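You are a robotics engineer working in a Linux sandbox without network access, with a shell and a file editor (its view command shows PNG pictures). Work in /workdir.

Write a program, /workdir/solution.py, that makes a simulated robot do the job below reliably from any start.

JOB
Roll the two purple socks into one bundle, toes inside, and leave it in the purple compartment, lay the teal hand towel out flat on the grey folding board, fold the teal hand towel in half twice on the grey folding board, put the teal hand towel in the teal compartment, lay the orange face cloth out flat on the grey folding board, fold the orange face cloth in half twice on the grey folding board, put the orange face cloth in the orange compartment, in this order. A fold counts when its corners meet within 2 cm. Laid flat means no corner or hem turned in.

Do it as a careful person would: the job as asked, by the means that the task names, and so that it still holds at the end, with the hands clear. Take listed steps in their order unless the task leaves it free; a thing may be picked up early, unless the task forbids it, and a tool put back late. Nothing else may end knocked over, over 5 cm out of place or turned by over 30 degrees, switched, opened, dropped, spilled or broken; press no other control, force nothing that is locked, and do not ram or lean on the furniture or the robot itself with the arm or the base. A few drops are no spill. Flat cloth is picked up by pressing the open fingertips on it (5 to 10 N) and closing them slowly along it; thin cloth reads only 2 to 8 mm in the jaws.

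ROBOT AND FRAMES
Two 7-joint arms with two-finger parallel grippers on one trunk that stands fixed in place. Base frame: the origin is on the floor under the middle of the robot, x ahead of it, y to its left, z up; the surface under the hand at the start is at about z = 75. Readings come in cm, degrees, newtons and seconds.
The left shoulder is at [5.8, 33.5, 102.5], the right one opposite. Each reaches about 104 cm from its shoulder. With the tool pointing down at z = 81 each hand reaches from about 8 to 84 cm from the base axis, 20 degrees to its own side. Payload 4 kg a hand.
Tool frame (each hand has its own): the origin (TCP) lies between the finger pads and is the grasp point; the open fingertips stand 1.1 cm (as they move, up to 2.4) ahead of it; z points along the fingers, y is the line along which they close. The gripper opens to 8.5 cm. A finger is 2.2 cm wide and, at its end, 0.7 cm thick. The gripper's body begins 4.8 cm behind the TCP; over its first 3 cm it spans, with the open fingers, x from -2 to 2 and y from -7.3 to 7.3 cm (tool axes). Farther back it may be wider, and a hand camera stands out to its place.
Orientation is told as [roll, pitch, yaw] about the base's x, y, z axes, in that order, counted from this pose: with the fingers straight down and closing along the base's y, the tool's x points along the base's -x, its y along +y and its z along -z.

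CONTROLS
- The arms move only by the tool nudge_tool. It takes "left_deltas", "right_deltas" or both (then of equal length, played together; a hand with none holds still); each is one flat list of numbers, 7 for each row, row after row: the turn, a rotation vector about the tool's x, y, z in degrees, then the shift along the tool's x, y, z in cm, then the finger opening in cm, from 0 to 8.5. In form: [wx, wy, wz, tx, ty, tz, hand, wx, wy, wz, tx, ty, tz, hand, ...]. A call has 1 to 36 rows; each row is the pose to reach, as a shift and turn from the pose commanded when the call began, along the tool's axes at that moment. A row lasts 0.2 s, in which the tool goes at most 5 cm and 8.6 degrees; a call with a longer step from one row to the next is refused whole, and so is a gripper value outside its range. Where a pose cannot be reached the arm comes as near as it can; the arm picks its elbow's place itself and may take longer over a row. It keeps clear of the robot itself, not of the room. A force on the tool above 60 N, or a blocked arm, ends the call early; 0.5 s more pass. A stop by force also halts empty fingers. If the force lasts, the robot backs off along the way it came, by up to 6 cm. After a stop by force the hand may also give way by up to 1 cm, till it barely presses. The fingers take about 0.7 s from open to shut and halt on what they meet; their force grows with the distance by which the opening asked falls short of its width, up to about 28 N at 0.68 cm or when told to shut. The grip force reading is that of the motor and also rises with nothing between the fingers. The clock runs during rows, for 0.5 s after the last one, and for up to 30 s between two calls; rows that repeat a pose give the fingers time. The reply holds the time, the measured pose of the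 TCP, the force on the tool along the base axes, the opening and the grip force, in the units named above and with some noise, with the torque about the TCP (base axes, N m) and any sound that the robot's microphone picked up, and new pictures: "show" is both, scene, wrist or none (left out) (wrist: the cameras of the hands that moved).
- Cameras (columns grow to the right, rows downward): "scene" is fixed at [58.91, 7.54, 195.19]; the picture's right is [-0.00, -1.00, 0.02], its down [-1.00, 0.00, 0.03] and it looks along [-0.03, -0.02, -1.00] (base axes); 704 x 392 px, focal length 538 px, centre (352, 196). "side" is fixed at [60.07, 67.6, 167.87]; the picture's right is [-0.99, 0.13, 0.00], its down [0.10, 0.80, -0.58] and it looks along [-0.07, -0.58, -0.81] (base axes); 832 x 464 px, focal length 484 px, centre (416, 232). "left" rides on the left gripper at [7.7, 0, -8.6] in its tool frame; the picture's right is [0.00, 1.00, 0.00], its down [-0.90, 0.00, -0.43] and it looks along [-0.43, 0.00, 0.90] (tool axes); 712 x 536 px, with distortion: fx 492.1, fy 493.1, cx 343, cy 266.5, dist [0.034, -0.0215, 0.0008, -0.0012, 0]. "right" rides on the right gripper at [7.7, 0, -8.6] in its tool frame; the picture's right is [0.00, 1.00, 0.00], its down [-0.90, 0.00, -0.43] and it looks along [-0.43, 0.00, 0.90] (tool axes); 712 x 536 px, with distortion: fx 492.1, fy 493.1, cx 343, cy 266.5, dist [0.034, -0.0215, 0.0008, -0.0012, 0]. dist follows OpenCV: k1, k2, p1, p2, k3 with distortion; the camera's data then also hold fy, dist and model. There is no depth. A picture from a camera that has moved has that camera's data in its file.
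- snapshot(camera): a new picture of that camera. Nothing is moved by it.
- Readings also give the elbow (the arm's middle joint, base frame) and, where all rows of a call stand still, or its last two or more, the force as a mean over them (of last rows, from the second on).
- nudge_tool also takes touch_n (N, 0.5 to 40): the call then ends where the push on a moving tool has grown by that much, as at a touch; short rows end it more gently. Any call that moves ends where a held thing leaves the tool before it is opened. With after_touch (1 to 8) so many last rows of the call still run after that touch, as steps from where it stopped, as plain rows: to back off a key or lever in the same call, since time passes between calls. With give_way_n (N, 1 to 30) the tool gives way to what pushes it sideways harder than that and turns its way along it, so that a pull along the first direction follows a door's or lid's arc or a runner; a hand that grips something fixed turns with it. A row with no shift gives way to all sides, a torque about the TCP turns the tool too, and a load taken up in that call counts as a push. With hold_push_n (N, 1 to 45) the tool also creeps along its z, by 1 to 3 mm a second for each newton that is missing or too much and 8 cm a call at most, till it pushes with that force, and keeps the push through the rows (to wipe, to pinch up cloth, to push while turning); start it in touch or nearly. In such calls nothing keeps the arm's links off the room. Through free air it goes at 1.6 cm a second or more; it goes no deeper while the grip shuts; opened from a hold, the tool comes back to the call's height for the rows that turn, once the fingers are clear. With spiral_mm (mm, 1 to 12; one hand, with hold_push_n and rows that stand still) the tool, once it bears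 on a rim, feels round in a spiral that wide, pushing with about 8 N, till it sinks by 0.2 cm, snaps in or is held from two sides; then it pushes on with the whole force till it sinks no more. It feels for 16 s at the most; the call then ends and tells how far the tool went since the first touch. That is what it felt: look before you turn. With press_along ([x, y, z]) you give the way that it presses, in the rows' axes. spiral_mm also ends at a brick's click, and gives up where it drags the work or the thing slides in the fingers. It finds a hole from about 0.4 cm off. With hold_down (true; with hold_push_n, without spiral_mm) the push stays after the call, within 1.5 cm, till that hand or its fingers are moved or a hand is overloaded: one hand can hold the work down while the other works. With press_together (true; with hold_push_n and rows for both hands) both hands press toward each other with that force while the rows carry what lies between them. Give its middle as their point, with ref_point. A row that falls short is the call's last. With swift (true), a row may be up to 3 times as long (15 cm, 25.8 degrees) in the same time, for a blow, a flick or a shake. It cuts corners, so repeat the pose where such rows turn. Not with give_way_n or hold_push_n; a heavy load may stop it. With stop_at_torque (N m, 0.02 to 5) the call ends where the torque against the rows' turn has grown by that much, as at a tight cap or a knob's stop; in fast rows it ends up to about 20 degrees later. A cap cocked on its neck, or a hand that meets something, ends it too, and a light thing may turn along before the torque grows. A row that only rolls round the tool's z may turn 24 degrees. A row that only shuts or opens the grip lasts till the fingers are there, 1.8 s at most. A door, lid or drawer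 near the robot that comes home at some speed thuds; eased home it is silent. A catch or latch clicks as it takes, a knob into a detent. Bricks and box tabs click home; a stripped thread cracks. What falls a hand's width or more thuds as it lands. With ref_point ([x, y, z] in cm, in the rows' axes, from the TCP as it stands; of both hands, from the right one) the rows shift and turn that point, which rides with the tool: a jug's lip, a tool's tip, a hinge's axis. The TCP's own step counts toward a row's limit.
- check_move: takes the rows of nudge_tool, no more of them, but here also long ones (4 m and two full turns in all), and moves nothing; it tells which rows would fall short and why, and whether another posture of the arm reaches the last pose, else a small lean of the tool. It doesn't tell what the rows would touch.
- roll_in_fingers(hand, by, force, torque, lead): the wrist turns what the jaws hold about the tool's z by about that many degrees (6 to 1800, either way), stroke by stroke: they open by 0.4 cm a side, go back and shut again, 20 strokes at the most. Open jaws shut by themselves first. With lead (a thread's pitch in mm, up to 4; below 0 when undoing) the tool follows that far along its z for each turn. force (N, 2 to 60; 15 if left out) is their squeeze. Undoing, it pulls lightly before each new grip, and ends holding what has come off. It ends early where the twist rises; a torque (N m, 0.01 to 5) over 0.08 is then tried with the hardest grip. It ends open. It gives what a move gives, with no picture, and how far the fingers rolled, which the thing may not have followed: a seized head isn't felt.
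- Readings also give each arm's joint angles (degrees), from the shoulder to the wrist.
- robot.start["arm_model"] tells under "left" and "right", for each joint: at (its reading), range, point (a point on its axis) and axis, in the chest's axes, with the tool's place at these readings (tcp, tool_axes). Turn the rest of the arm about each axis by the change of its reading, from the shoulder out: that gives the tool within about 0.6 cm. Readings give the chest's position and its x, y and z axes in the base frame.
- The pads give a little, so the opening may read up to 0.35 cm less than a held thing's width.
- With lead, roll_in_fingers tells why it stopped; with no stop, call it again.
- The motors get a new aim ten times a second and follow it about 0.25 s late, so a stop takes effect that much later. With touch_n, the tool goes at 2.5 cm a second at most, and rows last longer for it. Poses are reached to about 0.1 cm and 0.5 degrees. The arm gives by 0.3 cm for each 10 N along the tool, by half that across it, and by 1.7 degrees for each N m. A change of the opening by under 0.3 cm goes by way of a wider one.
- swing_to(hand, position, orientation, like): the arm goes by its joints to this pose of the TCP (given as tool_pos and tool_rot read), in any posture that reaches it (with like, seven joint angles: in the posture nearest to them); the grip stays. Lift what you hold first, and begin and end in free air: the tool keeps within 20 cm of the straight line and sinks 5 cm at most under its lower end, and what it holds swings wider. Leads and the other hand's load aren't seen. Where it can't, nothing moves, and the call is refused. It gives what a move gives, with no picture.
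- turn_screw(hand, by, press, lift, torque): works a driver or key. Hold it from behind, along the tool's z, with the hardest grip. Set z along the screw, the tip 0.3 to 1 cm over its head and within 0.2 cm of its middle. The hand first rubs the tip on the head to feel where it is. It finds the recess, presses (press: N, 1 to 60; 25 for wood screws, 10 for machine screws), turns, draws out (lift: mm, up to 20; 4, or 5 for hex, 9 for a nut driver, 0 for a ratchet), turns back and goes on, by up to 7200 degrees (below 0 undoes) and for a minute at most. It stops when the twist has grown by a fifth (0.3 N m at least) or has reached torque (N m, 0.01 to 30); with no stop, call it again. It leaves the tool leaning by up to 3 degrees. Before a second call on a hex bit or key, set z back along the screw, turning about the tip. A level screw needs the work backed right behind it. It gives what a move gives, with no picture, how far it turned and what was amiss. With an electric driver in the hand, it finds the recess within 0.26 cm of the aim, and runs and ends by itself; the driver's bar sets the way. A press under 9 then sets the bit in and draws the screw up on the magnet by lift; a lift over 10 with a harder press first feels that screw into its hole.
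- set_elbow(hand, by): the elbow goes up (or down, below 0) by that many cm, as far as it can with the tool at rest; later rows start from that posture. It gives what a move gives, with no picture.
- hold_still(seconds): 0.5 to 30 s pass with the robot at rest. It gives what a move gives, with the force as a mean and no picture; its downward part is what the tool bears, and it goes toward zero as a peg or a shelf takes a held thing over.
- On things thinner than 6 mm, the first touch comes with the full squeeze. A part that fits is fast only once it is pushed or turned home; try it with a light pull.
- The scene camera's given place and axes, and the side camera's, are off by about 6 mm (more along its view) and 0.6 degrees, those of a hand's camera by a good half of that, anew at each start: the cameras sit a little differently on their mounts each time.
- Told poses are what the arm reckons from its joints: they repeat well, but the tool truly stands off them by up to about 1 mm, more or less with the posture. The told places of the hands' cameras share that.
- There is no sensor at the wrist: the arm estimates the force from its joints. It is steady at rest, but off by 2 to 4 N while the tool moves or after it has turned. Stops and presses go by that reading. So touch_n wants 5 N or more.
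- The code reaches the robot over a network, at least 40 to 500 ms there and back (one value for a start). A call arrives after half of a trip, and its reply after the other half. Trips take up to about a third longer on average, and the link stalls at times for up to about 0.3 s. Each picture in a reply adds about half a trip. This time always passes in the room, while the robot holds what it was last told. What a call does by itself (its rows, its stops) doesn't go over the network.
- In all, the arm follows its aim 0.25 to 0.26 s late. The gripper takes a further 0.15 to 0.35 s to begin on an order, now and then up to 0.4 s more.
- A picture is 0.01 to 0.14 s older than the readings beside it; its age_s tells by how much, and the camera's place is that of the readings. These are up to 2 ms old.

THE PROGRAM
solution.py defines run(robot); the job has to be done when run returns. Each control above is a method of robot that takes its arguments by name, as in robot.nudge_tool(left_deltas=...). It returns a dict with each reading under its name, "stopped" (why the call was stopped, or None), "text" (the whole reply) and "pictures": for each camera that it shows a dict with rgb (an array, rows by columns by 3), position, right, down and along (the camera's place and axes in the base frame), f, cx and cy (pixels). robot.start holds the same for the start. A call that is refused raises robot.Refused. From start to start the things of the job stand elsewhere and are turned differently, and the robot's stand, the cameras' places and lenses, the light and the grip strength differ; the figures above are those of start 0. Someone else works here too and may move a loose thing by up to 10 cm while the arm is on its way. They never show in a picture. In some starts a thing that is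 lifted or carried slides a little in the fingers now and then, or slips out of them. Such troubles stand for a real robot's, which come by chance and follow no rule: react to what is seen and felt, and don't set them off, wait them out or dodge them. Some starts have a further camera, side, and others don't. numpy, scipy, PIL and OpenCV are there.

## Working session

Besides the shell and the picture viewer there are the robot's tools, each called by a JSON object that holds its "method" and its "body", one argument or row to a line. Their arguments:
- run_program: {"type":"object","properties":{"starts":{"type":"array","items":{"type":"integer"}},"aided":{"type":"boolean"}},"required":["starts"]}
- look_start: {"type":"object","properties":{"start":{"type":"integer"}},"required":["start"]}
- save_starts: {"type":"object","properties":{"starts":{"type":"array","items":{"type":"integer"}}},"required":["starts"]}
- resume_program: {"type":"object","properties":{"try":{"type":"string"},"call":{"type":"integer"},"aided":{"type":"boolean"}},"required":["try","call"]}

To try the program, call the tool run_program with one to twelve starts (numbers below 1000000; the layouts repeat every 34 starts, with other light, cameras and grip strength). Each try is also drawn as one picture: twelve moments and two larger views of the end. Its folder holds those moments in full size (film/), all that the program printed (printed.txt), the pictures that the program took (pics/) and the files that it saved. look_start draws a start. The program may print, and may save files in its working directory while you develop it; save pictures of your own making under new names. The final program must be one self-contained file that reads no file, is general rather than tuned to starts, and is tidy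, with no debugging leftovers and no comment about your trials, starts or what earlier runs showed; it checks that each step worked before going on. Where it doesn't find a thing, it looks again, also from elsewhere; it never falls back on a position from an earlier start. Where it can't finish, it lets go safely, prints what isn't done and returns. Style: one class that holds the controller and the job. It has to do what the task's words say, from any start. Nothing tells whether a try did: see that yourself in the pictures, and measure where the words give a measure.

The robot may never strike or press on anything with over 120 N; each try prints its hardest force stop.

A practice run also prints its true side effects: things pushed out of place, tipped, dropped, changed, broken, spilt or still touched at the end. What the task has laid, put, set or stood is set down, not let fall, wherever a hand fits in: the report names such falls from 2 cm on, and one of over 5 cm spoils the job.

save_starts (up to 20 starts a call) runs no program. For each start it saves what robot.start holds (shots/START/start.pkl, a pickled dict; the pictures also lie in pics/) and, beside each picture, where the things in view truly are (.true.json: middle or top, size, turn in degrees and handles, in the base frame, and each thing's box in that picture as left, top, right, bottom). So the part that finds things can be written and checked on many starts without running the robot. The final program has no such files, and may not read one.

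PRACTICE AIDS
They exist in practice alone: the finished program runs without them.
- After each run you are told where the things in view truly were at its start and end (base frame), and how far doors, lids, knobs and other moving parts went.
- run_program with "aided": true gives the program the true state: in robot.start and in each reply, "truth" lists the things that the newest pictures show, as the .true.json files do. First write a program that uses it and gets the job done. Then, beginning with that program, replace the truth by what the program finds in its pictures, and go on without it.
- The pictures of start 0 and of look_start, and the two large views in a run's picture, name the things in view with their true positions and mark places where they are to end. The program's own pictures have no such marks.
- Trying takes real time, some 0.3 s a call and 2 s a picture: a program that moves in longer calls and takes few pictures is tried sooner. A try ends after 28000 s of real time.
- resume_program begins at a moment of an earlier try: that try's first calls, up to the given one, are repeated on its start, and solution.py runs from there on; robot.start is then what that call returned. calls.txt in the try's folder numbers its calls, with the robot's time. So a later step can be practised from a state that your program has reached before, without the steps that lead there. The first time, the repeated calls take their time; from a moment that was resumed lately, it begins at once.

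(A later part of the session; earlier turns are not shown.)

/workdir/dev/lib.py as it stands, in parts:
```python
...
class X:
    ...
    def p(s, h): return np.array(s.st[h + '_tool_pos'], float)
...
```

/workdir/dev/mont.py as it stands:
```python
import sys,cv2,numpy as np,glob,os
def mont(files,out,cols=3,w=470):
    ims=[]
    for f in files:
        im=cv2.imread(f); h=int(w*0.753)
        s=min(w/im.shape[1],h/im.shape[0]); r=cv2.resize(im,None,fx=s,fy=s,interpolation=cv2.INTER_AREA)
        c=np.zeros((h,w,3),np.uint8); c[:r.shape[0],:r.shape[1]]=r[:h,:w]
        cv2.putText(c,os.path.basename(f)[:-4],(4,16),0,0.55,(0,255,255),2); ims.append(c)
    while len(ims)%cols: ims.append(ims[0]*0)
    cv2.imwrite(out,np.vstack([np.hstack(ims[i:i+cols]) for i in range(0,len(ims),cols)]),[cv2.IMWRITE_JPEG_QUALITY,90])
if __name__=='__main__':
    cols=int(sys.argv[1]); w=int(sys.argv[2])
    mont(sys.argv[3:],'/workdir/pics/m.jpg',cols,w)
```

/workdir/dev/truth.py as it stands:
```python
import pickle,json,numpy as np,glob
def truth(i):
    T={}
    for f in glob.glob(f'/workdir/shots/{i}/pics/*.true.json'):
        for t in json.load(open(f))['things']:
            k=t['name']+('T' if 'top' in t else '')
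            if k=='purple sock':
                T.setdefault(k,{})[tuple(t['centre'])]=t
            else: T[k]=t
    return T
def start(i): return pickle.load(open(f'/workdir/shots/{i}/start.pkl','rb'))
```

{"method": "run_program", "body": {
  "starts": [3,16,6,9],
  "aided": true
}}

```text
start 3: the program ran to its end; ended at 31 s after 7 calls; force stops 0; side effects: none; picture: runs/004_start3/film.png
truly, at the start (base frame, cm): purple compartment top [48.9, -50.0, 75.5], turned -90.0 degrees; purple sock middle [54.7, 1.7, 76.5], its own corners (two of the hem, then the upper outer ends) [[41.5, -12.2, 76.8], [62.6, -2.5, 76.3], [63.6, 19.9, 76.4], [55.5, 19.9, 76.7]], the middle of its top edge [52.6, 0.3, 76.4], 100% lying open; purple sock middle [67.5, -4.3, 76.5], its own corners (two of the hem, then the upper outer ends) [[54.3, -18.2, 76.8], [75.4, -8.5, 76.3], [76.4, 13.9, 76.4], [68.3, 13.9, 76.7]], the middle of its top edge [65.4, -5.7, 76.4], 100% lying open; teal hand towel middle [67.1, 35.2, 77.1], its own corners [[55.5, 44.2, 76.2], [58.4, 26.4, 75.7], [73.3, 26.3, 79.9], [75.6, 44.4, 77.6]], 35% lying open; grey folding board top [58.5, -1.2, 76.2], turned -90.0 degrees; teal compartment top [66.1, -41.5, 75.5], turned -90.0 degrees; orange face cloth middle [48.6, 35.1, 77.0], its own corners [[53.4, 43.0, 81.5], [42.5, 44.1, 76.6], [43.6, 29.8, 80.9], [53.9, 26.4, 75.7]], 44% lying open; orange compartment top [48.9, -34.3, 75.5], turned -90.0 degrees; cream wash tray middle [58.7, 35.3, 76.7], turned -89.0 degrees; grey folding board middle [58.5, -1.2, 75.6], turned -90.0 degrees
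truly, at the end (base frame, cm): purple compartment top [48.9, -50.0, 75.5], turned -90.0 degrees; purple sock middle [47.4, -48.8, 77.7], its own corners (two of the hem, then the upper outer ends) [[45.7, -55.8, 75.7], [52.5, -51.2, 77.6], [46.3, -51.7, 76.0], [50.8, -48.1, 75.8]], the middle of its top edge [49.0, -45.7, 78.4], 28% lying open; purple sock middle [67.5, -4.3, 76.5], its own corners (two of the hem, then the upper outer ends) [[54.3, -18.2, 76.8], [75.4, -8.5, 76.3], [76.4, 13.9, 76.4], [68.3, 13.9, 76.7]], the middle of its top edge [65.4, -5.7, 76.4], 100% lying open; teal hand towel middle [58.8, -2.5, 78.7], its own corners [[53.6, 1.5, 76.5], [53.0, -6.7, 76.6], [61.9, -6.9, 76.5], [63.3, 5.7, 76.5]], 22% lying open; grey folding board top [58.5, -1.2, 76.2], turned -90.0 degrees; teal compartment top [66.1, -41.5, 75.5], turned -90.0 degrees; orange face cloth middle [48.9, 35.1, 76.9], its own corners [[55.8, 42.9, 80.9], [42.5, 44.1, 76.6], [43.6, 29.8, 80.9], [53.9, 26.4, 75.7]], 49% lying open; orange compartment top [48.9, -34.3, 75.5], turned -90.0 degrees; wooden linen sorter middle [57.5, -41.5, 76.6], turned -90.0 degrees; air diffuser middle [50.0, -69.0, 76.9], turned -90.0 degrees; purple end cap middle [63.0, -69.0, 77.4], turned -90.0 degrees; mica sleeve middle [50.0, -78.0, 80.0], turned -90.0 degrees; grey folding board middle [58.5, -1.2, 75.6], turned -90.0 degrees; bristle barrel middle [63.0, -78.0, 81.2], turned -90.0 degrees
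.5, 105.7]
      TEXT ["right joints allow a turn about the tool's z of: [330.0, -100.0]"]
[  15.1 real   58.4] move 27 rows {}  
      right p[48.99, -50.11, 101.24] r[-0.6, 0.3, -40.2] F[1.4, -1.2, -0.1] o5.01 ff0.1 j[-26.4, 23.3, -7.3, 83.6, 3.4, 73.9, 158.5]
      TEXT ["right joints allow a turn about the tool's z of: [360.0, -20.0]"]
[  16.9 real   63.0] move 6 rows {}  
      left p[67.12, 35.17, 98.51] r[0.0, 0.2, -0.1] F[0.4, 0.1, 0.1] o4.96 ff0.0 j[-17.4, 51.4, -44.6, 48.2, 33.2, 90.3, 165.9]
      TEXT ["left joints allow a turn about the tool's z of: [10.0, -360.0]"]
[  21.7 real   84.3] move 10 rows {}  
      left p[67.21, 35.13, 78.71] r[0.1, -0.1, -0.3] F[1.4, -0.5, 5.4] o0.67 ff17.5 j[-19.2, 61.8, -39.7, 65.9, 38.7, 64.7, 159.3]
      TEXT ["left joints allow a turn about the tool's z of: [20.0, -360.0]"]
[  23.7 real   97.6] move 7 rows {}  
      left p[67.14, 35.3, 106.42] r[0.1, 0.1, -0.2] F[1.7, 0.1, -0.7] o0.64 ff15.8 j[-12.6, 50.3, -42.3, 32.5, 32.2, 103.6, 171.0]
      TEXT ["left joints allow a turn about the tool's z of: [10.0, -360.0]"]
      TRUE {'name': 'teal hand towel', 'centre': [66.7, 35.4, 96.0], 'corners': [[72.2, 42.0, 93.9], [64.6, 43.7, 95.9], [59.0, 31.8, 94.8], [70.7, 26.3, 87.5]], 'top_z': 105.4, 'own_corners': [[61.7, 38.2, 87.0], [61.1, 30.1, 91.2], [70.7, 26.3, 87.5], [69.1, 42.2, 84.8]], 'lies_open': 0.19}
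      TRUE {'name': 'orange face cloth', 'centre': [48.9, 35.1, 76.9], 'corners': [[56.6, 27.4, 76.1], [57.4, 44.1, 78.5], [42.5, 44.1, 76.6], [41.8, 26.4, 79.1]], 'top_z': 80.9, 'own_corners': [[55.8, 42.9, 80.9], [42.5, 44.1, 76.6], [43.6, 29.8, 80.9], [53.9, 26.4, 75.7]], 'lies_open': 0.49}
[  31.3 real  120.6] move 27 rows {}  
      left p[55.65, -1.2, 111.27] r[-0.3, 0.0, 0.0] F[1.0, -0.5, 0.1] o4.96 ff0.1 j[27.5, 50.0, -40.3, 21.6, 32.2, 112.3, 137.5]
      TEXT ["left joints allow a turn about the tool's z of: [40.0, -320.0]"]
      TRUE {'name': 'teal hand towel', 'centre': [58.8, -2.5, 78.7], 'corners': [[64.7, -7.2, 77.2], [63.8, 5.5, 77.7], [50.1, 1.8, 77.0], [51.1, -8.9, 77.1]], 'top_z': 83.1, 'own_corners': [[53.6, 1.5, 76.5], [53.0, -6.7, 76.6], [61.9, -6.9, 76.5], [63.3, 5.7, 76.5]], 'lies_open': 0.22}
      TRUE {'name': 'orange face cloth', 'centre': [48.9, 35.1, 76.9], 'corners': [[56.6, 27.4, 76.1], [57.4, 44.1, 78.5], [42.5, 44.1, 76.6], [41.8, 26.4, 79.1]], 'top_z': 80.9, 'own_corners': [[55.8, 42.9, 80.9], [42.5, 44.1, 76.6], [43.6, 29.8, 80.9], [53.9, 26.4, 75.7]], 'lies_open': 0.49}

start 16: the program ran to its end; ended at 35 s after 9 calls; force stops 0; side effects: hand towel is still touched; picture: runs/004_start16/film.png
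truly, at the start (base frame, cm): purple compartment top [53.9, -45.0, 75.5], turned -90.0 degrees; purple sock middle [59.7, 6.7, 76.5], its own corners (two of the hem, then the upper outer ends) [[46.5, -7.2, 76.8], [67.6, 2.5, 76.3], [68.6, 24.9, 76.4], [60.5, 24.9, 76.7]], the middle of its top edge [57.6, 5.3, 76.4], 100% lying open; purple sock middle [72.5, 0.7, 76.5], its own corners (two of the hem, then the upper outer ends) [[59.3, -13.2, 76.8], [80.4, -3.5, 76.3], [81.4, 18.9, 76.4], [73.3, 18.9, 76.7]], the middle of its top edge [70.4, -0.7, 76.4], 100% lying open; teal hand towel middle [70.7, 37.4, 77.1], its own corners [[59.6, 47.0, 76.2], [61.5, 29.1, 75.7], [76.4, 28.2, 79.9], [79.6, 46.2, 77.6]], 36% lying open; grey folding board top [63.5, 3.8, 76.2], turned -90.0 degrees; teal compartment top [71.1, -36.5, 75.5], turned -90.0 degrees; orange face cloth middle [52.2, 38.3, 77.0], its own corners [[57.5, 45.9, 81.5], [46.6, 47.6, 76.6], [47.0, 33.3, 80.9], [57.1, 29.3, 75.7]], 44% lying open; orange compartment top [53.9, -29.3, 75.5], turned -90.0 degrees; cream wash tray middle [62.3, 38.0, 76.7], turned -92.0 degrees; grey folding board middle [63.5, 3.8, 75.6], turned -90.0 degrees; wooden linen sorter middle [62.5, -36.5, 76.6], turned -90.0 degrees
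truly, at the end (base frame, cm): purple sock middle [52.4, -43.1, 78.0], its own corners (two of the hem, then the upper outer ends) [[50.9, -46.1, 75.7], [57.4, -43.7, 78.4], [53.6, -49.4, 76.1], [54.7, -42.3, 75.7]], the middle of its top edge [54.2, -38.0, 79.1], 27% lying open; purple sock middle [72.5, 0.7, 76.5], its own corners (two of the hem, then the upper outer ends) [[59.3, -13.2, 76.8], [80.4, -3.5, 76.3], [81.4, 18.9, 76.4], [73.3, 18.9, 76.7]], the middle of its top edge [70.4, -0.7, 76.4], 100% lying open; teal hand towel middle [64.4, 30.3, 95.6], its own corners [[66.6, 39.0, 95.5], [63.0, 26.9, 109.9], [61.7, 20.7, 82.3], [68.5, 35.2, 75.9]], 16% lying open; grey folding board top [63.5, 3.8, 76.2], turned -90.0 degrees; teal compartment top [71.1, -36.5, 75.5], turned -90.0 degrees; orange face cloth middle [52.7, 38.1, 76.9], its own corners [[60.7, 45.9, 80.6], [46.6, 47.6, 76.5], [47.0, 33.3, 80.8], [57.2, 29.3, 75.7]], 51% lying open; orange compartment top [53.9, -29.3, 75.5], turned -90.0 degrees; wooden linen sorter middle [62.5, -36.5, 76.6], turned -90.0 degrees; air diffuser middle [55.0, -64.0, 76.9], turned -90.0 degrees; purple end cap middle [68.0, -64.0, 77.4], turned -90.0 degrees; mica sleeve middle [55.0, -73.0, 80.0], turned -90.0 degrees; bristle barrel middle [68.0, -73.0, 81.2], turned -90.0 degrees; cream wash tray middle [62.3, 38.0, 76.7], turned -92.0 degrees
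move 5 rows {}  
      left p[64.02, 31.6, 78.35] r[-0.1, 0.0, 90.0] F[2.9, -1.1, 2.4] o3.00 ff0.0 j[-13.3, 55.8, -29.0, 74.9, 28.7, 56.4, 69.2]
      TEXT ["left joints allow a turn about the tool's z of: [120.0, -300.0]"]
[  29.0 real  105.5] move 8 rows {'hold_push_n': 7}  
      left p[64.18, 31.57, 78.21] r[-0.1, -0.2, 90.0] F[2.1, -0.9, 6.6] o0.48 ff32.9 j[-13.0, 56.0, -28.7, 74.6, 28.9, 56.5, 69.0]
      TEXT ["left joints allow a turn about the tool's z of: [120.0, -300.0]"]
[  33.6 real  120.7] move 15 rows {}  
      left p[63.91, 29.54, 115.75] r[-0.5, 0.1, 89.8] F[1.9, -0.8, -0.9] o0.44 ff33.1 j[3.2, 45.5, -0.7, 16.5, 0.5, 117.5, 86.8]
      TEXT ['left hand out of reach, approached as far as the arm can: row 11 (row 11: joint 6 at its end (1 is at the shoulder); short by 2.1 cm and 0.0 degrees)', "left joints allow a turn about the tool's z of: [90.0, -260.0]"]
[  33.6 real  122.1] snap ('side',)
      TRUE {'name': 'teal hand towel', 'centre': [64.4, 30.5, 95.6], 'corners': [[71.8, 28.0, 81.9], [66.4, 39.1, 95.5], [55.8, 34.2, 93.2], [62.8, 20.7, 82.0]], 'top_z': 114.6, 'own_corners': [[66.4, 39.1, 95.5], [63.0, 27.1, 109.9], [62.8, 20.7, 82.0], [68.1, 35.9, 75.9]], 'lies_open': 0.17}
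      TRUE {'name': 'orange face cloth', 'centre': [52.7, 38.1, 76.9], 'corners': [[62.1, 46.9, 77.9], [46.6, 47.6, 76.5], [45.0, 30.0, 79.1], [60.1, 29.8, 76.0]], 'top_z': 80.8, 'own_corners': [[60.7, 45.9, 80.6], [46.6, 47.6, 76.5], [47.0, 33.3, 80.8], [57.2, 29.3, 75.7]], 'lies_open': 0.51}
[  34.7 real  125.8] move 35 rows {}  
      left p[63.99, 29.42, 115.83] r[-0.5, 0.0, 89.8] F[0.1, -1.2, -0.2] o0.44 ff32.9 j[3.3, 46.0, -0.6, 15.5, 0.5, 118.1, 86.7]
      TEXT ['left hand out of reach, approached as far as the arm can: row 1 (row 1: joint 6 at its end (1 is at the shoulder); short by 3.8 cm and 0.0 degrees)', "left joints allow a turn about the tool's z of: [90.0, -260.0]"]
      TRUE {'name': 'teal hand towel', 'centre': [64.1, 30.3, 95.6], 'corners': [[71.0, 27.5, 81.8], [66.2, 38.9, 95.5], [55.6, 34.0, 93.3], [61.7, 20.5, 82.2]], 'top_z': 114.6, 'own_corners': [[66.2, 38.9, 95.5], [63.0, 26.9, 109.9], [61.7, 20.5, 82.2], [67.4, 35.3, 75.7]], 'lies_open': 0.15}
      TRUE {'name': 'orange face cloth', 'centre': [52.7, 38.1, 76.9], 'corners': [[62.1, 46.9, 77.9], [46.6, 47.6, 76.5], [45.0, 30.0, 79.1], [60.1, 29.8, 76.0]], 'top_z': 80.8, 'own_corners': [[60.7, 45.9, 80.6], [46.6, 47.6, 76.5], [47.0, 33.3, 80.8], [57.2, 29.3, 75.7]], 'lies_open': 0.51}

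start 6: the program ran to its end; ended at 12 s after 4 calls; force stops 0; side effects: none; picture: runs/004_start6/film.png
truly, at the start (base frame, cm): purple compartment top [43.9, -50.0, 75.5], turned -90.0 degrees; purple sock middle [49.7, 1.7, 76.5], its own corners (two of the hem, then the upper outer ends) [[36.5, -12.2, 76.8], [57.6, -2.5, 76.3], [58.6, 19.9, 76.4], [50.5, 19.9, 76.7]], the middle of its top edge [47.6, 0.3, 76.4], 100% lying open; purple sock middle [62.5, -4.3, 76.5], its own corners (two of the hem, then the upper outer ends) [[49.3, -18.2, 76.8], [70.4, -8.5, 76.3], [71.4, 13.9, 76.4], [63.3, 13.9, 76.7]], the middle of its top edge [60.4, -5.7, 76.4], 100% lying open; teal hand towel middle [62.5, 34.1, 77.1], its own corners [[50.6, 42.9, 76.2], [53.9, 25.1, 75.7], [68.8, 25.3, 79.9], [70.7, 43.5, 77.6]], 36% lying open; grey folding board top [53.5, -1.2, 76.2], turned -90.0 degrees; teal compartment top [61.1, -41.5, 75.5], turned -90.0 degrees; orange face cloth middle [43.9, 33.6, 77.0], its own corners [[48.6, 41.6, 81.5], [37.7, 42.5, 76.6], [39.1, 28.3, 80.9], [49.4, 25.0, 75.7]], 45% lying open; orange compartment top [43.9, -34.3, 75.5], turned -90.0 degrees; grey folding board middle [53.5, -1.2, 75.6], turned -90.0 degrees; cream wash tray middle [54.0, 34.1, 76.7], turned -88.0 degrees; wooden linen sorter middle [52.5, -41.5, 76.6], turned -90.0 degrees
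truly, at the end (base frame, cm): purple compartment top [43.9, -50.0, 75.5], turned -90.0 degrees; purple sock middle [49.7, 1.7, 76.4], its own corners (two of the hem, then the upper outer ends) [[36.4, -12.2, 76.5], [57.6, -2.5, 76.3], [58.6, 19.9, 76.4], [50.4, 19.9, 76.6]], the middle of its top edge [47.6, 0.3, 76.3], 100% lying open; purple sock middle [48.9, 2.2, 77.0], its own corners (two of the hem, then the upper outer ends) [[35.7, -11.3, 77.1], [56.0, -1.5, 77.3], [58.7, 18.5, 77.1], [53.2, 19.7, 77.0]], the middle of its top edge [46.3, 1.0, 76.6], 98% lying open; teal hand towel middle [62.5, 34.1, 77.1], its own corners [[50.6, 42.9, 76.2], [53.9, 25.1, 75.7], [68.8, 25.3, 79.9], [70.7, 43.5, 77.6]], 36% lying open; grey folding board top [53.5, -1.2, 76.2], turned -90.0 degrees; teal compartment top [61.1, -41.5, 75.5], turned -90.0 degrees; orange face cloth middle [43.9, 33.6, 77.0], its own corners [[48.6, 41.6, 81.5], [37.7, 42.5, 76.6], [39.1, 28.3, 80.9], [49.4, 25.0, 75.7]], 45% lying open; orange compartment top [43.9, -34.3, 75.5], turned -90.0 degrees; grey folding board middle [53.5, -1.2, 75.6], turned -90.0 degrees; cream wash tray middle [54.0, 34.1, 76.7], turned -88.0 degrees; wooden linen sorter middle [52.5, -41.5, 76.6], turned -90.0 degrees
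start 6
[   2.8 real    3.5] move 11 rows {}  
      left p[64.79, 11.34, 79.05] r[-0.2, 0.1, -0.2] F[1.1, 0.6, -1.0] o2.52 ff0.0 j[5.7, 61.9, -34.7, 61.5, 33.3, 65.6, 141.2] 
      right p[50.93, -12.5, 79.1] r[0.1, 0.2, -39.8] F[0.0, 0.7, 0.1] o2.55 ff0.0 j[9.5, 45.4, -23.9, 95.0, 23.9, 44.7, 95.9]
      TEXT ["left joints allow a turn about the tool's z of: [40.0, -360.0]", "right joints allow a turn about the tool's z of: [340.0, -110.0]"]
[   6.6 real   29.2] move 8 rows {'hold_push_n': 7}  
      left p[64.94, 11.23, 78.83] r[-0.1, -0.5, 0.0] F[0.2, 0.0, 6.3] o0.14 ff43.4 j[5.9, 62.0, -34.4, 61.7, 33.6, 64.9, 140.7] 
      right p[50.97, -12.47, 78.82] r[0.0, -0.5, -40.1] F[0.4, -2.7, 7.0] o0.17 ff42.4 j[10.3, 45.6, -23.2, 95.2, 24.5, 44.2, 94.9]
      TEXT ["left joints allow a turn about the tool's z of: [40.0, -360.0]", "right joints allow a turn about the tool's z of: [340.0, -110.0]"]
[   9.7 real   46.0] move 12 rows {}  
      left p[51.96, 17.32, 79.32] r[0.1, 0.0, -0.1] F[-1.4, 0.5, -0.9] o0.14 ff43.4 j[-2.6, 47.5, -35.1, 96.4, 35.1, 47.7, 132.0] 
      right p[38.06, -6.48, 79.6] r[0.1, 0.0, -39.9] F[1.7, -0.3, 1.1] o0.17 ff42.3 j[23.2, 38.1, -23.5, 110.8, 24.7, 36.0, 77.6]
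      TEXT ["left joints allow a turn about the tool's z of: [60.0, -360.0]", "right joints allow a turn about the tool's z of: [340.0, -140.0]"]
[  12.2 real   58.5] move 7 rows {}  
      left p[51.99, 17.33, 94.35] r[0.0, -0.1, 0.0] F[0.1, 0.0, -0.6] o3.03 ff0.0 j[-7.1, 35.9, -43.2, 86.4, 25.8, 67.9, 139.6] 
      right p[38.07, -6.49, 94.61] r[0.3, 0.1, -40.0] F[-1.5, -1.5, -1.6] o2.96 ff0.1 j[15.8, 23.9, -32.7, 100.2, 14.5, 59.8, 86.5]
      TEXT ["left joints allow a turn about the tool's z of: [60.0, -360.0]", "right joints allow a turn about the tool's z of: [340.0, -140.0]"]
      TRUE {'name': 'purple sock', 'centre': [49.7, 1.7, 76.4], 'corners': [[58.6, 19.9, 76.4], [50.4, 19.9, 76.6], [36.2, -11.7, 76.4], [42.0, -13.8, 76.7]], 'top_z': 76.9, 'own_corners': [[36.4, -12.2, 76.4], [57.6, -2.5, 76.3], [58.6, 19.9, 76.4], [50.4, 19.9, 76.6]], 'lies_open': 1.0, 'neck': [47.6, 0.3, 76.3]}
      TRUE {'name': 'purple sock', 'centre': [48.9, 2.2, 77.0], 'corners': [[59.7, 18.3, 77.1], [52.2, 20.0, 77.1], [35.5, -10.8, 77.1], [41.1, -13.1, 77.2]], 'top_z': 79.0, 'own_corners': [[35.7, -11.3, 77.0], [56.0, -1.5, 77.3], [58.7, 18.5, 77.1], [53.2, 19.7, 77.0]], 'lies_open': 0.98, 'neck': [46.3, 1.0, 76.6]}

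start 9: the program ran to its end; ended at 16 s after 6 calls; force stops 0; side effects: none; picture: runs/004_start9/film.png
truly, at the start (base frame, cm): purple compartment top [43.9, -45.0, 75.5], turned -90.0 degrees; purple sock middle [49.7, 6.7, 76.5], its own corners (two of the hem, then the upper outer ends) [[36.5, -7.2, 76.8], [57.6, 2.5, 76.3], [58.6, 24.9, 76.4], [50.5, 24.9, 76.7]], the middle of its top edge [47.6, 5.3, 76.4], 100% lying open; purple sock middle [62.5, 0.7, 76.5], its own corners (two of the hem, then the upper outer ends) [[49.3, -13.2, 76.8], [70.4, -3.5, 76.3], [71.4, 18.9, 76.4], [63.3, 18.9, 76.7]], the middle of its top edge [60.4, -0.7, 76.4], 100% lying open; teal hand towel middle [62.8, 36.9, 77.1], its own corners [[51.5, 46.4, 76.2], [53.7, 28.5, 75.7], [68.6, 27.8, 79.9], [71.6, 45.8, 77.6]], 36% lying open; grey folding board top [53.5, 3.8, 76.2], turned -90.0 degrees; teal compartment top [61.1, -36.5, 75.5], turned -90.0 degrees; orange face cloth middle [44.3, 37.6, 77.0], its own corners [[49.4, 45.3, 81.5], [38.6, 46.8, 76.6], [39.1, 32.5, 80.9], [49.2, 28.7, 75.7]], 45% lying open; orange compartment top [43.9, -29.3, 75.5], turned -90.0 degrees; grey folding board middle [53.5, 3.8, 75.6], turned -90.0 degrees; cream wash tray middle [54.4, 37.4, 76.7], turned -92.0 degrees; wooden linen sorter middle [52.5, -36.5, 76.6], turned -90.0 degrees
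truly, at the end (base frame, cm): purple compartment top [43.9, -45.0, 75.5], turned -90.0 degrees; purple sock middle [49.7, 6.7, 76.4], its own corners (two of the hem, then the upper outer ends) [[36.5, -7.2, 76.8], [57.5, 2.5, 76.3], [58.6, 24.9, 76.4], [50.5, 24.9, 76.7]], the middle of its top edge [47.6, 5.3, 76.4], 100% lying open; purple sock middle [53.1, 0.2, 78.2], its own corners (two of the hem, then the upper outer ends) [[51.0, -7.0, 76.3], [54.3, 0.5, 76.6], [62.7, 4.6, 76.4], [58.6, 9.4, 77.4]], the middle of its top edge [50.6, 1.2, 82.2], 43% lying open; teal hand towel middle [62.8, 36.9, 77.1], its own corners [[51.5, 46.4, 76.2], [53.7, 28.5, 75.7], [68.6, 27.8, 79.9], [71.6, 45.8, 77.6]], 36% lying open; grey folding board top [53.5, 3.8, 76.2], turned -90.0 degrees; teal compartment top [61.1, -36.5, 75.5], turned -90.0 degrees; orange face cloth middle [44.3, 37.6, 77.0], its own corners [[49.4, 45.3, 81.5], [38.6, 46.8, 76.6], [39.1, 32.5, 80.9], [49.2, 28.7, 75.7]], 45% lying open; orange compartment top [43.9, -29.3, 75.5], turned -90.0 degrees; grey folding board middle [53.5, 3.8, 75.6], turned -90.0 degrees; wooden linen sorter middle [52.5, -36.5, 76.6], turned -90.0 degrees; cream wash tray middle [54.4, 37.4, 76.7], turned -92.0 degrees
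, 17.89, 78.84] r[-0.5, -0.5, 0.1] F[0.9, -0.9, 6.4] o0.19 ff23.4 j[3.7, 59.9, -23.3, 61.0, 22.3, 62.5, 153.5]
      TEXT ["left joints allow a turn about the tool's z of: [30.0, -360.0]"]
[   9.9 real   37.3] move 12 rows {}  
      left p[64.97, 7.05, 106.81] r[0.1, 0.1, 0.0] F[1.5, -0.4, 0.5] o0.19 ff23.0 j[23.5, 61.0, -12.9, 1.1, 12.7, 117.9, 156.2]
      TEXT ['left hand out of reach, approached as far as the arm can: row 9 (row 9: joint 4, 6 at its end (1 is at the shoulder); short by 2.3 cm and 0.0 degrees)', "left joints allow a turn about the tool's z of: [20.0, -330.0]"]
[   9.9 real   41.2] snap ('side',)
      TRUE {'name': 'purple sock', 'centre': [49.7, 6.7, 76.5], 'corners': [[58.6, 24.9, 76.4], [50.5, 24.9, 76.7], [36.3, -6.6, 76.8], [42.0, -8.8, 76.7]], 'top_z': 77.2, 'own_corners': [[36.5, -7.2, 76.8], [57.6, 2.5, 76.3], [58.6, 24.9, 76.4], [50.5, 24.9, 76.7]], 'lies_open': 1.0, 'neck': [47.6, 5.3, 76.4]}
      TRUE {'name': 'purple sock', 'centre': [61.9, 3.9, 88.2], 'corners': [[68.3, 7.3, 87.4], [65.9, 10.0, 100.2], [52.4, -1.7, 78.2], [55.6, -6.8, 76.5]], 'top_z': 106.2, 'own_corners': [[54.3, -6.7, 76.4], [67.5, 7.1, 84.1], [67.9, 8.3, 105.3], [62.6, 8.4, 105.2]], 'lies_open': 0.34, 'neck': [59.8, 2.9, 86.7]}
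[  12.4 real   53.6] move 30 rows {}  
      left p[52.78, -1.53, 114.38] r[0.1, 0.1, 0.0] F[1.4, -1.3, 2.0] o0.19 ff22.8 j[34.9, 44.9, -7.4, 20.8, 5.7, 114.5, 142.2]
      TEXT ['left hand out of reach, approached as far as the arm can: row 6 (row 6: the arm would meet the other arm; short by 1.0 cm and 0.0 degrees)', "left joints allow a turn about the tool's z of: [30.0, 0.0]"]
[  15.3 real   67.4] move 7 rows {}  
      left p[51.43, 8.78, 106.19] r[-0.1, 0.1, -0.1] F[1.1, 0.3, 1.6] o3.01 ff0.0 j[22.5, 29.1, -9.7, 65.2, 4.6, 86.1, 148.8]
      TEXT ["left joints allow a turn about the tool's z of: [30.0, -360.0]"]
      TRUE {'name': 'purple sock', 'centre': [49.7, 6.7, 76.4], 'corners': [[58.6, 24.9, 76.4], [50.5, 24.9, 76.7], [36.3, -6.6, 76.7], [42.0, -8.8, 76.7]], 'top_z': 77.1, 'own_corners': [[36.5, -7.2, 76.8], [57.5, 2.5, 76.3], [58.6, 24.9, 76.4], [50.5, 24.9, 76.7]], 'lies_open': 1.0, 'neck': [47.6, 5.3, 76.4]}
      TRUE {'name': 'purple sock', 'centre': [53.1, 0.2, 78.2], 'corners': [[62.9, 5.3, 76.8], [58.6, 9.4, 77.4], [45.7, 0.5, 77.5], [50.1, -7.0, 76.5]], 'top_z': 82.5, 'own_corners': [[51.0, -7.0, 76.3], [54.3, 0.5, 76.6], [62.7, 4.6, 76.4], [58.6, 9.4, 77.4]], 'lies_open': 0.43, 'neck': [50.6, 1.2, 82.2]}
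```

```bash
cd /workdir; for d in runs/00[4-9]*; do echo $d; grep '^\[' $d/printed.txt | tail -1 | cut -c1-100; ls -l --time-style=full-iso $d/printed.txt; done
```

```text
runs/004_start16
[  34.7 real  125.8] move 35 rows {}  
-rw-r--r-- 1 agent agent 3540 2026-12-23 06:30:39.465807334 +0000 runs/004_start16/printed.txt
runs/004_start3
[  31.3 real  120.6] move 27 rows {}  
-rw-r--r-- 1 agent agent 2932 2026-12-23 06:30:29.073807801 +0000 runs/004_start3/printed.txt
runs/004_start6
[  12.2 real   58.5] move 7 rows {}  
-rw-r--r-- 1 agent agent 2435 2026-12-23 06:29:31.913810368 +0000 runs/004_start6/printed.txt
runs/004_start9
[  15.3 real   67.4] move 7 rows {}  
-rw-r--r-- 1 agent agent 2821 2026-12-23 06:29:41.245809948 +0000 runs/004_start9/printed.txt
```

```bash
cd /workdir/runs; ls 004_start*/pics | grep png | tr '\n' ' '; python3 /workdir/dev/mont.py 4 380 004_start6/pics/00[1-9]_[lr]*.png 004_start16/pics/0[01][1-9]_*.png
```

```text
000_left.png 000_right.png 000_scene.png 000_side.png 006_left.png 008_left.png 010_left.png 010_scene.png 011_side.png 012_left.png 012_scene.png 000_left.png 000_right.png 000_scene.png 000_side.png 006_left.png 009_left.png 009_scene.png 010_left.png 010_scene.png 000_left.png 000_right.png 000_scene.png 000_side.png 002_left.png 002_right.png 004_left.png 004_right.png 005_left.png 005_right.png 005_scene.png 000_left.png 000_right.png 000_scene.png 000_side.png 002_left.png 004_left.png 004_scene.png 005_side.png 006_left.png 007_left.png 007_scene.png 
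```

View /workdir/pics/m.jpg

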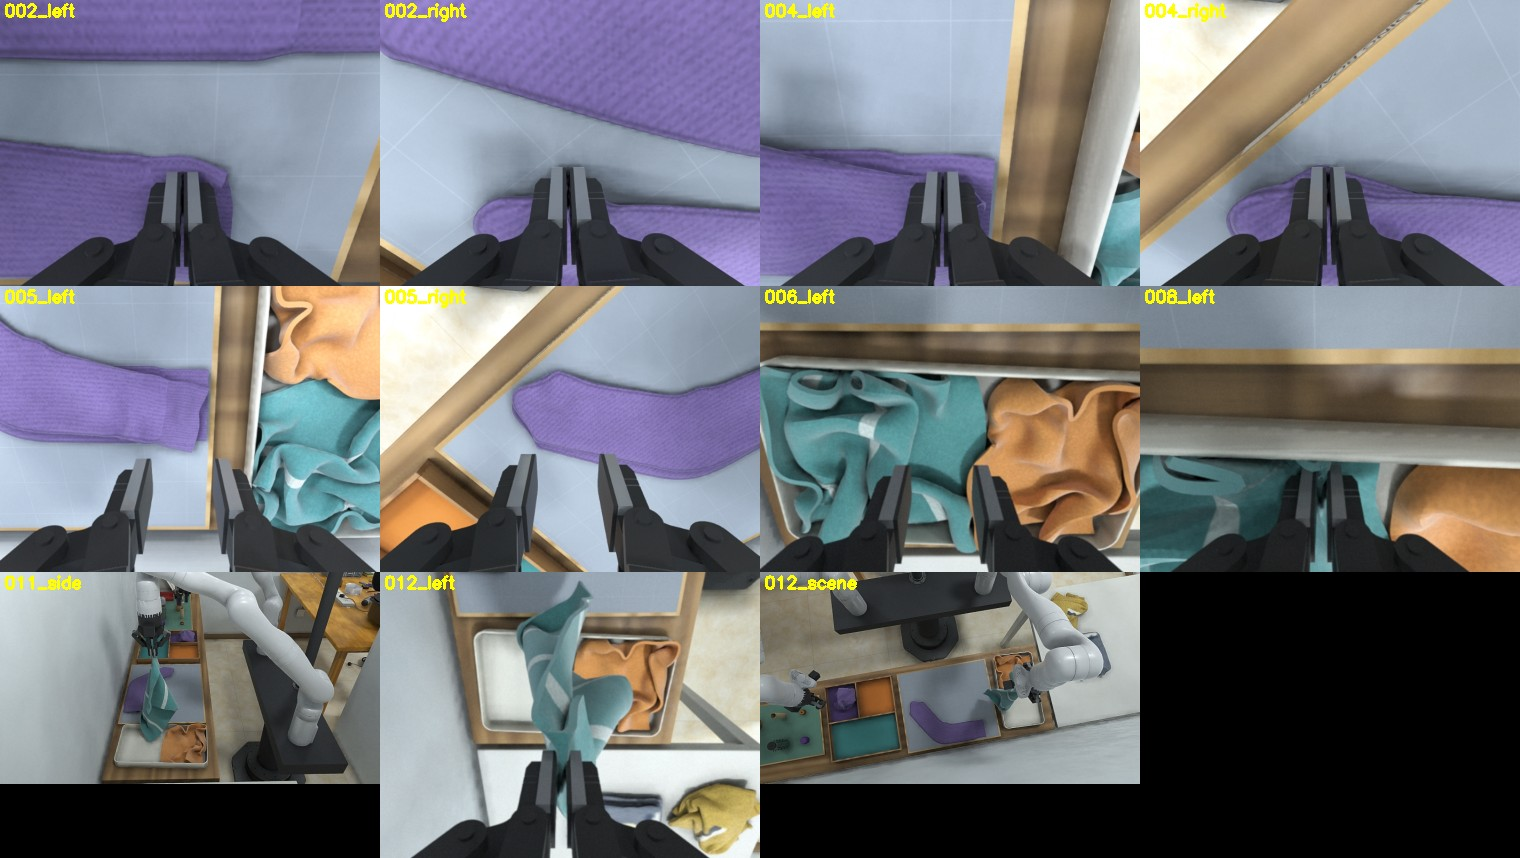

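```bash
cd /workdir; cat > dev/v1.py <<'E'
import sys; sys.path.insert(0,'/workdir/dev')
from truth import *
import cv2
def project(c,P):
    d=P-c['position']; z=d@c['along']; x=(d@c['right'])/z; y=(d@c['down'])/z
    r2=x*x+y*y
    if 'dist' in c:
        k1,k2,p1,p2,k3=c['dist']; q=1+r2*(k1+r2*(k2+r2*k3))
        x,y=x*q+2*p1*x*y+p2*(r2+2*x*x), y*q+p1*(r2+2*y*y)+2*p2*x*y
    return c['cx']+c['f']*x, c['cy']+c.get('fy',c['f'])*y, (z>1)&(r2<2.5)
def ortho(c,B,a,u0,u1,v0,v1,res,z=76.2):
    u=np.arange(u1,u0,-res); v=np.arange(v1,v0,-res); U,Vv=np.meshgrid(u,v,indexing='ij')
    P=np.stack([B[0]+U*np.cos(a)-Vv*np.sin(a),B[1]+U*np.sin(a)+Vv*np.cos(a),U*0+z],-1)
    x,y,ok=project(c,P)
    return cv2.remap(c['rgb'],np.where(ok,x,-9).astype('f4'),y.astype('f4'),cv2.INTER_LINEAR)
if __name__=='__main__':
    rows=[]
    for i in (0,4,17):
        d=start(i); b=truth(i)['grey folding boardT']; r=[]
        for k in ('scene','left','right'):
            o=ortho(d['pictures'][k],b['top'],np.radians(b['yaw']+90),-25,25,-60,50,0.22)[:,:,::-1].copy()
            for u in (-19,19):
                for v in (-22,22): cv2.drawMarker(o,(int((50-v)/.22),int((25-u)/.22)),(0,0,255),0,8)
            r.append(o)
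        rows.append(np.hstack(r))
    cv2.imwrite('/workdir/pics/m.jpg',np.vstack(rows))
    c=start(0)['pictures']['scene']
    o=ortho(c,[68.5,3.8],0,-20,20,-23,23,0.1,76.6)
    h=cv2.cvtColor(o,cv2.COLOR_RGB2HSV); m=((h[...,0]>120)&(h[...,0]<150)&(h[...,1]>60)).astype('u1')
    for cn in cv2.findContours(m,0,1)[0]:
        if cv2.contourArea(cn)>3000: print(cv2.contourArea(cn)/100,[(round(20-p[1]*.1,1),round(23-p[0]*.1,1)) for p in cv2.approxPolyDP(cn,5,True)[:,0].tolist()])
    # colour statistics
    pts={'board':(12,19.0),'board2':(-14,10),'sock':(1,12),'tealC':(7.6,-40),'orC':(-9.6,-33),'purC':(-9.6,-48.8),'wood':(0,-23.7),'orange':(-10,36),'teal':(1,30)}
    for n,(u,v) in pts.items():
        S=[]
        for i in range(40):
            d=start(i); b=truth(i)['grey folding boardT']
            for k in ('scene','left','right','side'):
                o=ortho(d['pictures'][k],b['top'],np.radians(b['yaw']+90),u-.5,u+.5,v-.5,v+.5,0.2).reshape(-1,3)
                if o.min()>0:
                    h=cv2.cvtColor((np.median(o,0)/255).astype('f4')[None,None],cv2.COLOR_RGB2HSV)[0,0]
                    if h[2]>0.25: S.append(h)
        S=np.array(S); print(n,len(S),[np.round(np.percentile(S[:,j],[5,20,50,80,95]),2).tolist() for j in range(3)])
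E
python3 dev/v1.py | sed 's/\([0-9]\.[0-9][0-9]\)[0-9]*/\1/g'
```

```text
342.49 [(4.6, 20.7), (-3.3, 20.6), (-3.7, 7.1), (-5.2, 2.2), (-16.4, -5.8), (-17.5, -10.0), (-16.8, -11.9), (-11.7, -13.0), (0.1, -5.3), (3.6, -1.9), (4.9, 4.7)]
341.18 [(17.4, 14.7), (9.6, 14.6), (9.1, 0.0), (7.8, -3.4), (5.3, -6.1), (-3.4, -11.6), (-4.6, -16.3), (-4.0, -17.8), (1.4, -18.9), (12.2, -11.8), (16.3, -8.1), (17.4, -5.6), (17.8, -0.6)]
board 139 [[186.6, 201.99, 211.3, 217.89, 225.3], [0.03, 0.08, 0.12, 0.16, 0.21], [0.43, 0.49, 0.55, 0.65, 0.7]]
board2 138 [[178.5, 200.0, 210.0, 216.73, 225.61], [0.03, 0.07, 0.12, 0.16, 0.2], [0.35, 0.43, 0.54, 0.63, 0.74]]
sock 144 [[249.26, 254.87, 258.52, 263.48, 270.65], [0.3, 0.32, 0.34, 0.37, 0.38], [0.31, 0.39, 0.45, 0.56, 0.62]]
tealC 104 [[160.0, 175.71, 180.0, 184.29, 186.46], [0.03, 0.47, 0.49, 0.51, 0.54], [0.32, 0.38, 0.45, 0.51, 0.6]]
orC 118 [[25.38, 26.6, 27.84, 28.8, 29.66], [0.67, 0.7, 0.71, 0.73, 0.75], [0.57, 0.63, 0.72, 0.84, 0.98]]
purC 80 [[252.3, 256.43, 259.44, 263.11, 271.36], [0.4, 0.42, 0.44, 0.45, 0.47], [0.33, 0.36, 0.42, 0.48, 0.56]]
wood 87 [[25.8, 28.25, 30.77, 32.83, 36.0], [0.33, 0.39, 0.45, 0.49, 0.59], [0.25, 0.27, 0.3, 0.4, 0.49]]
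orange 118 [[23.52, 25.65, 27.27, 28.77, 29.79], [0.43, 0.5, 0.58, 0.62, 0.64], [0.4, 0.52, 0.63, 0.73, 0.84]]
teal 115 [[151.95, 174.11, 180.0, 185.5, 189.53], [0.14, 0.32, 0.38, 0.42, 0.44], [0.3, 0.38, 0.46, 0.53, 0.6]]
```

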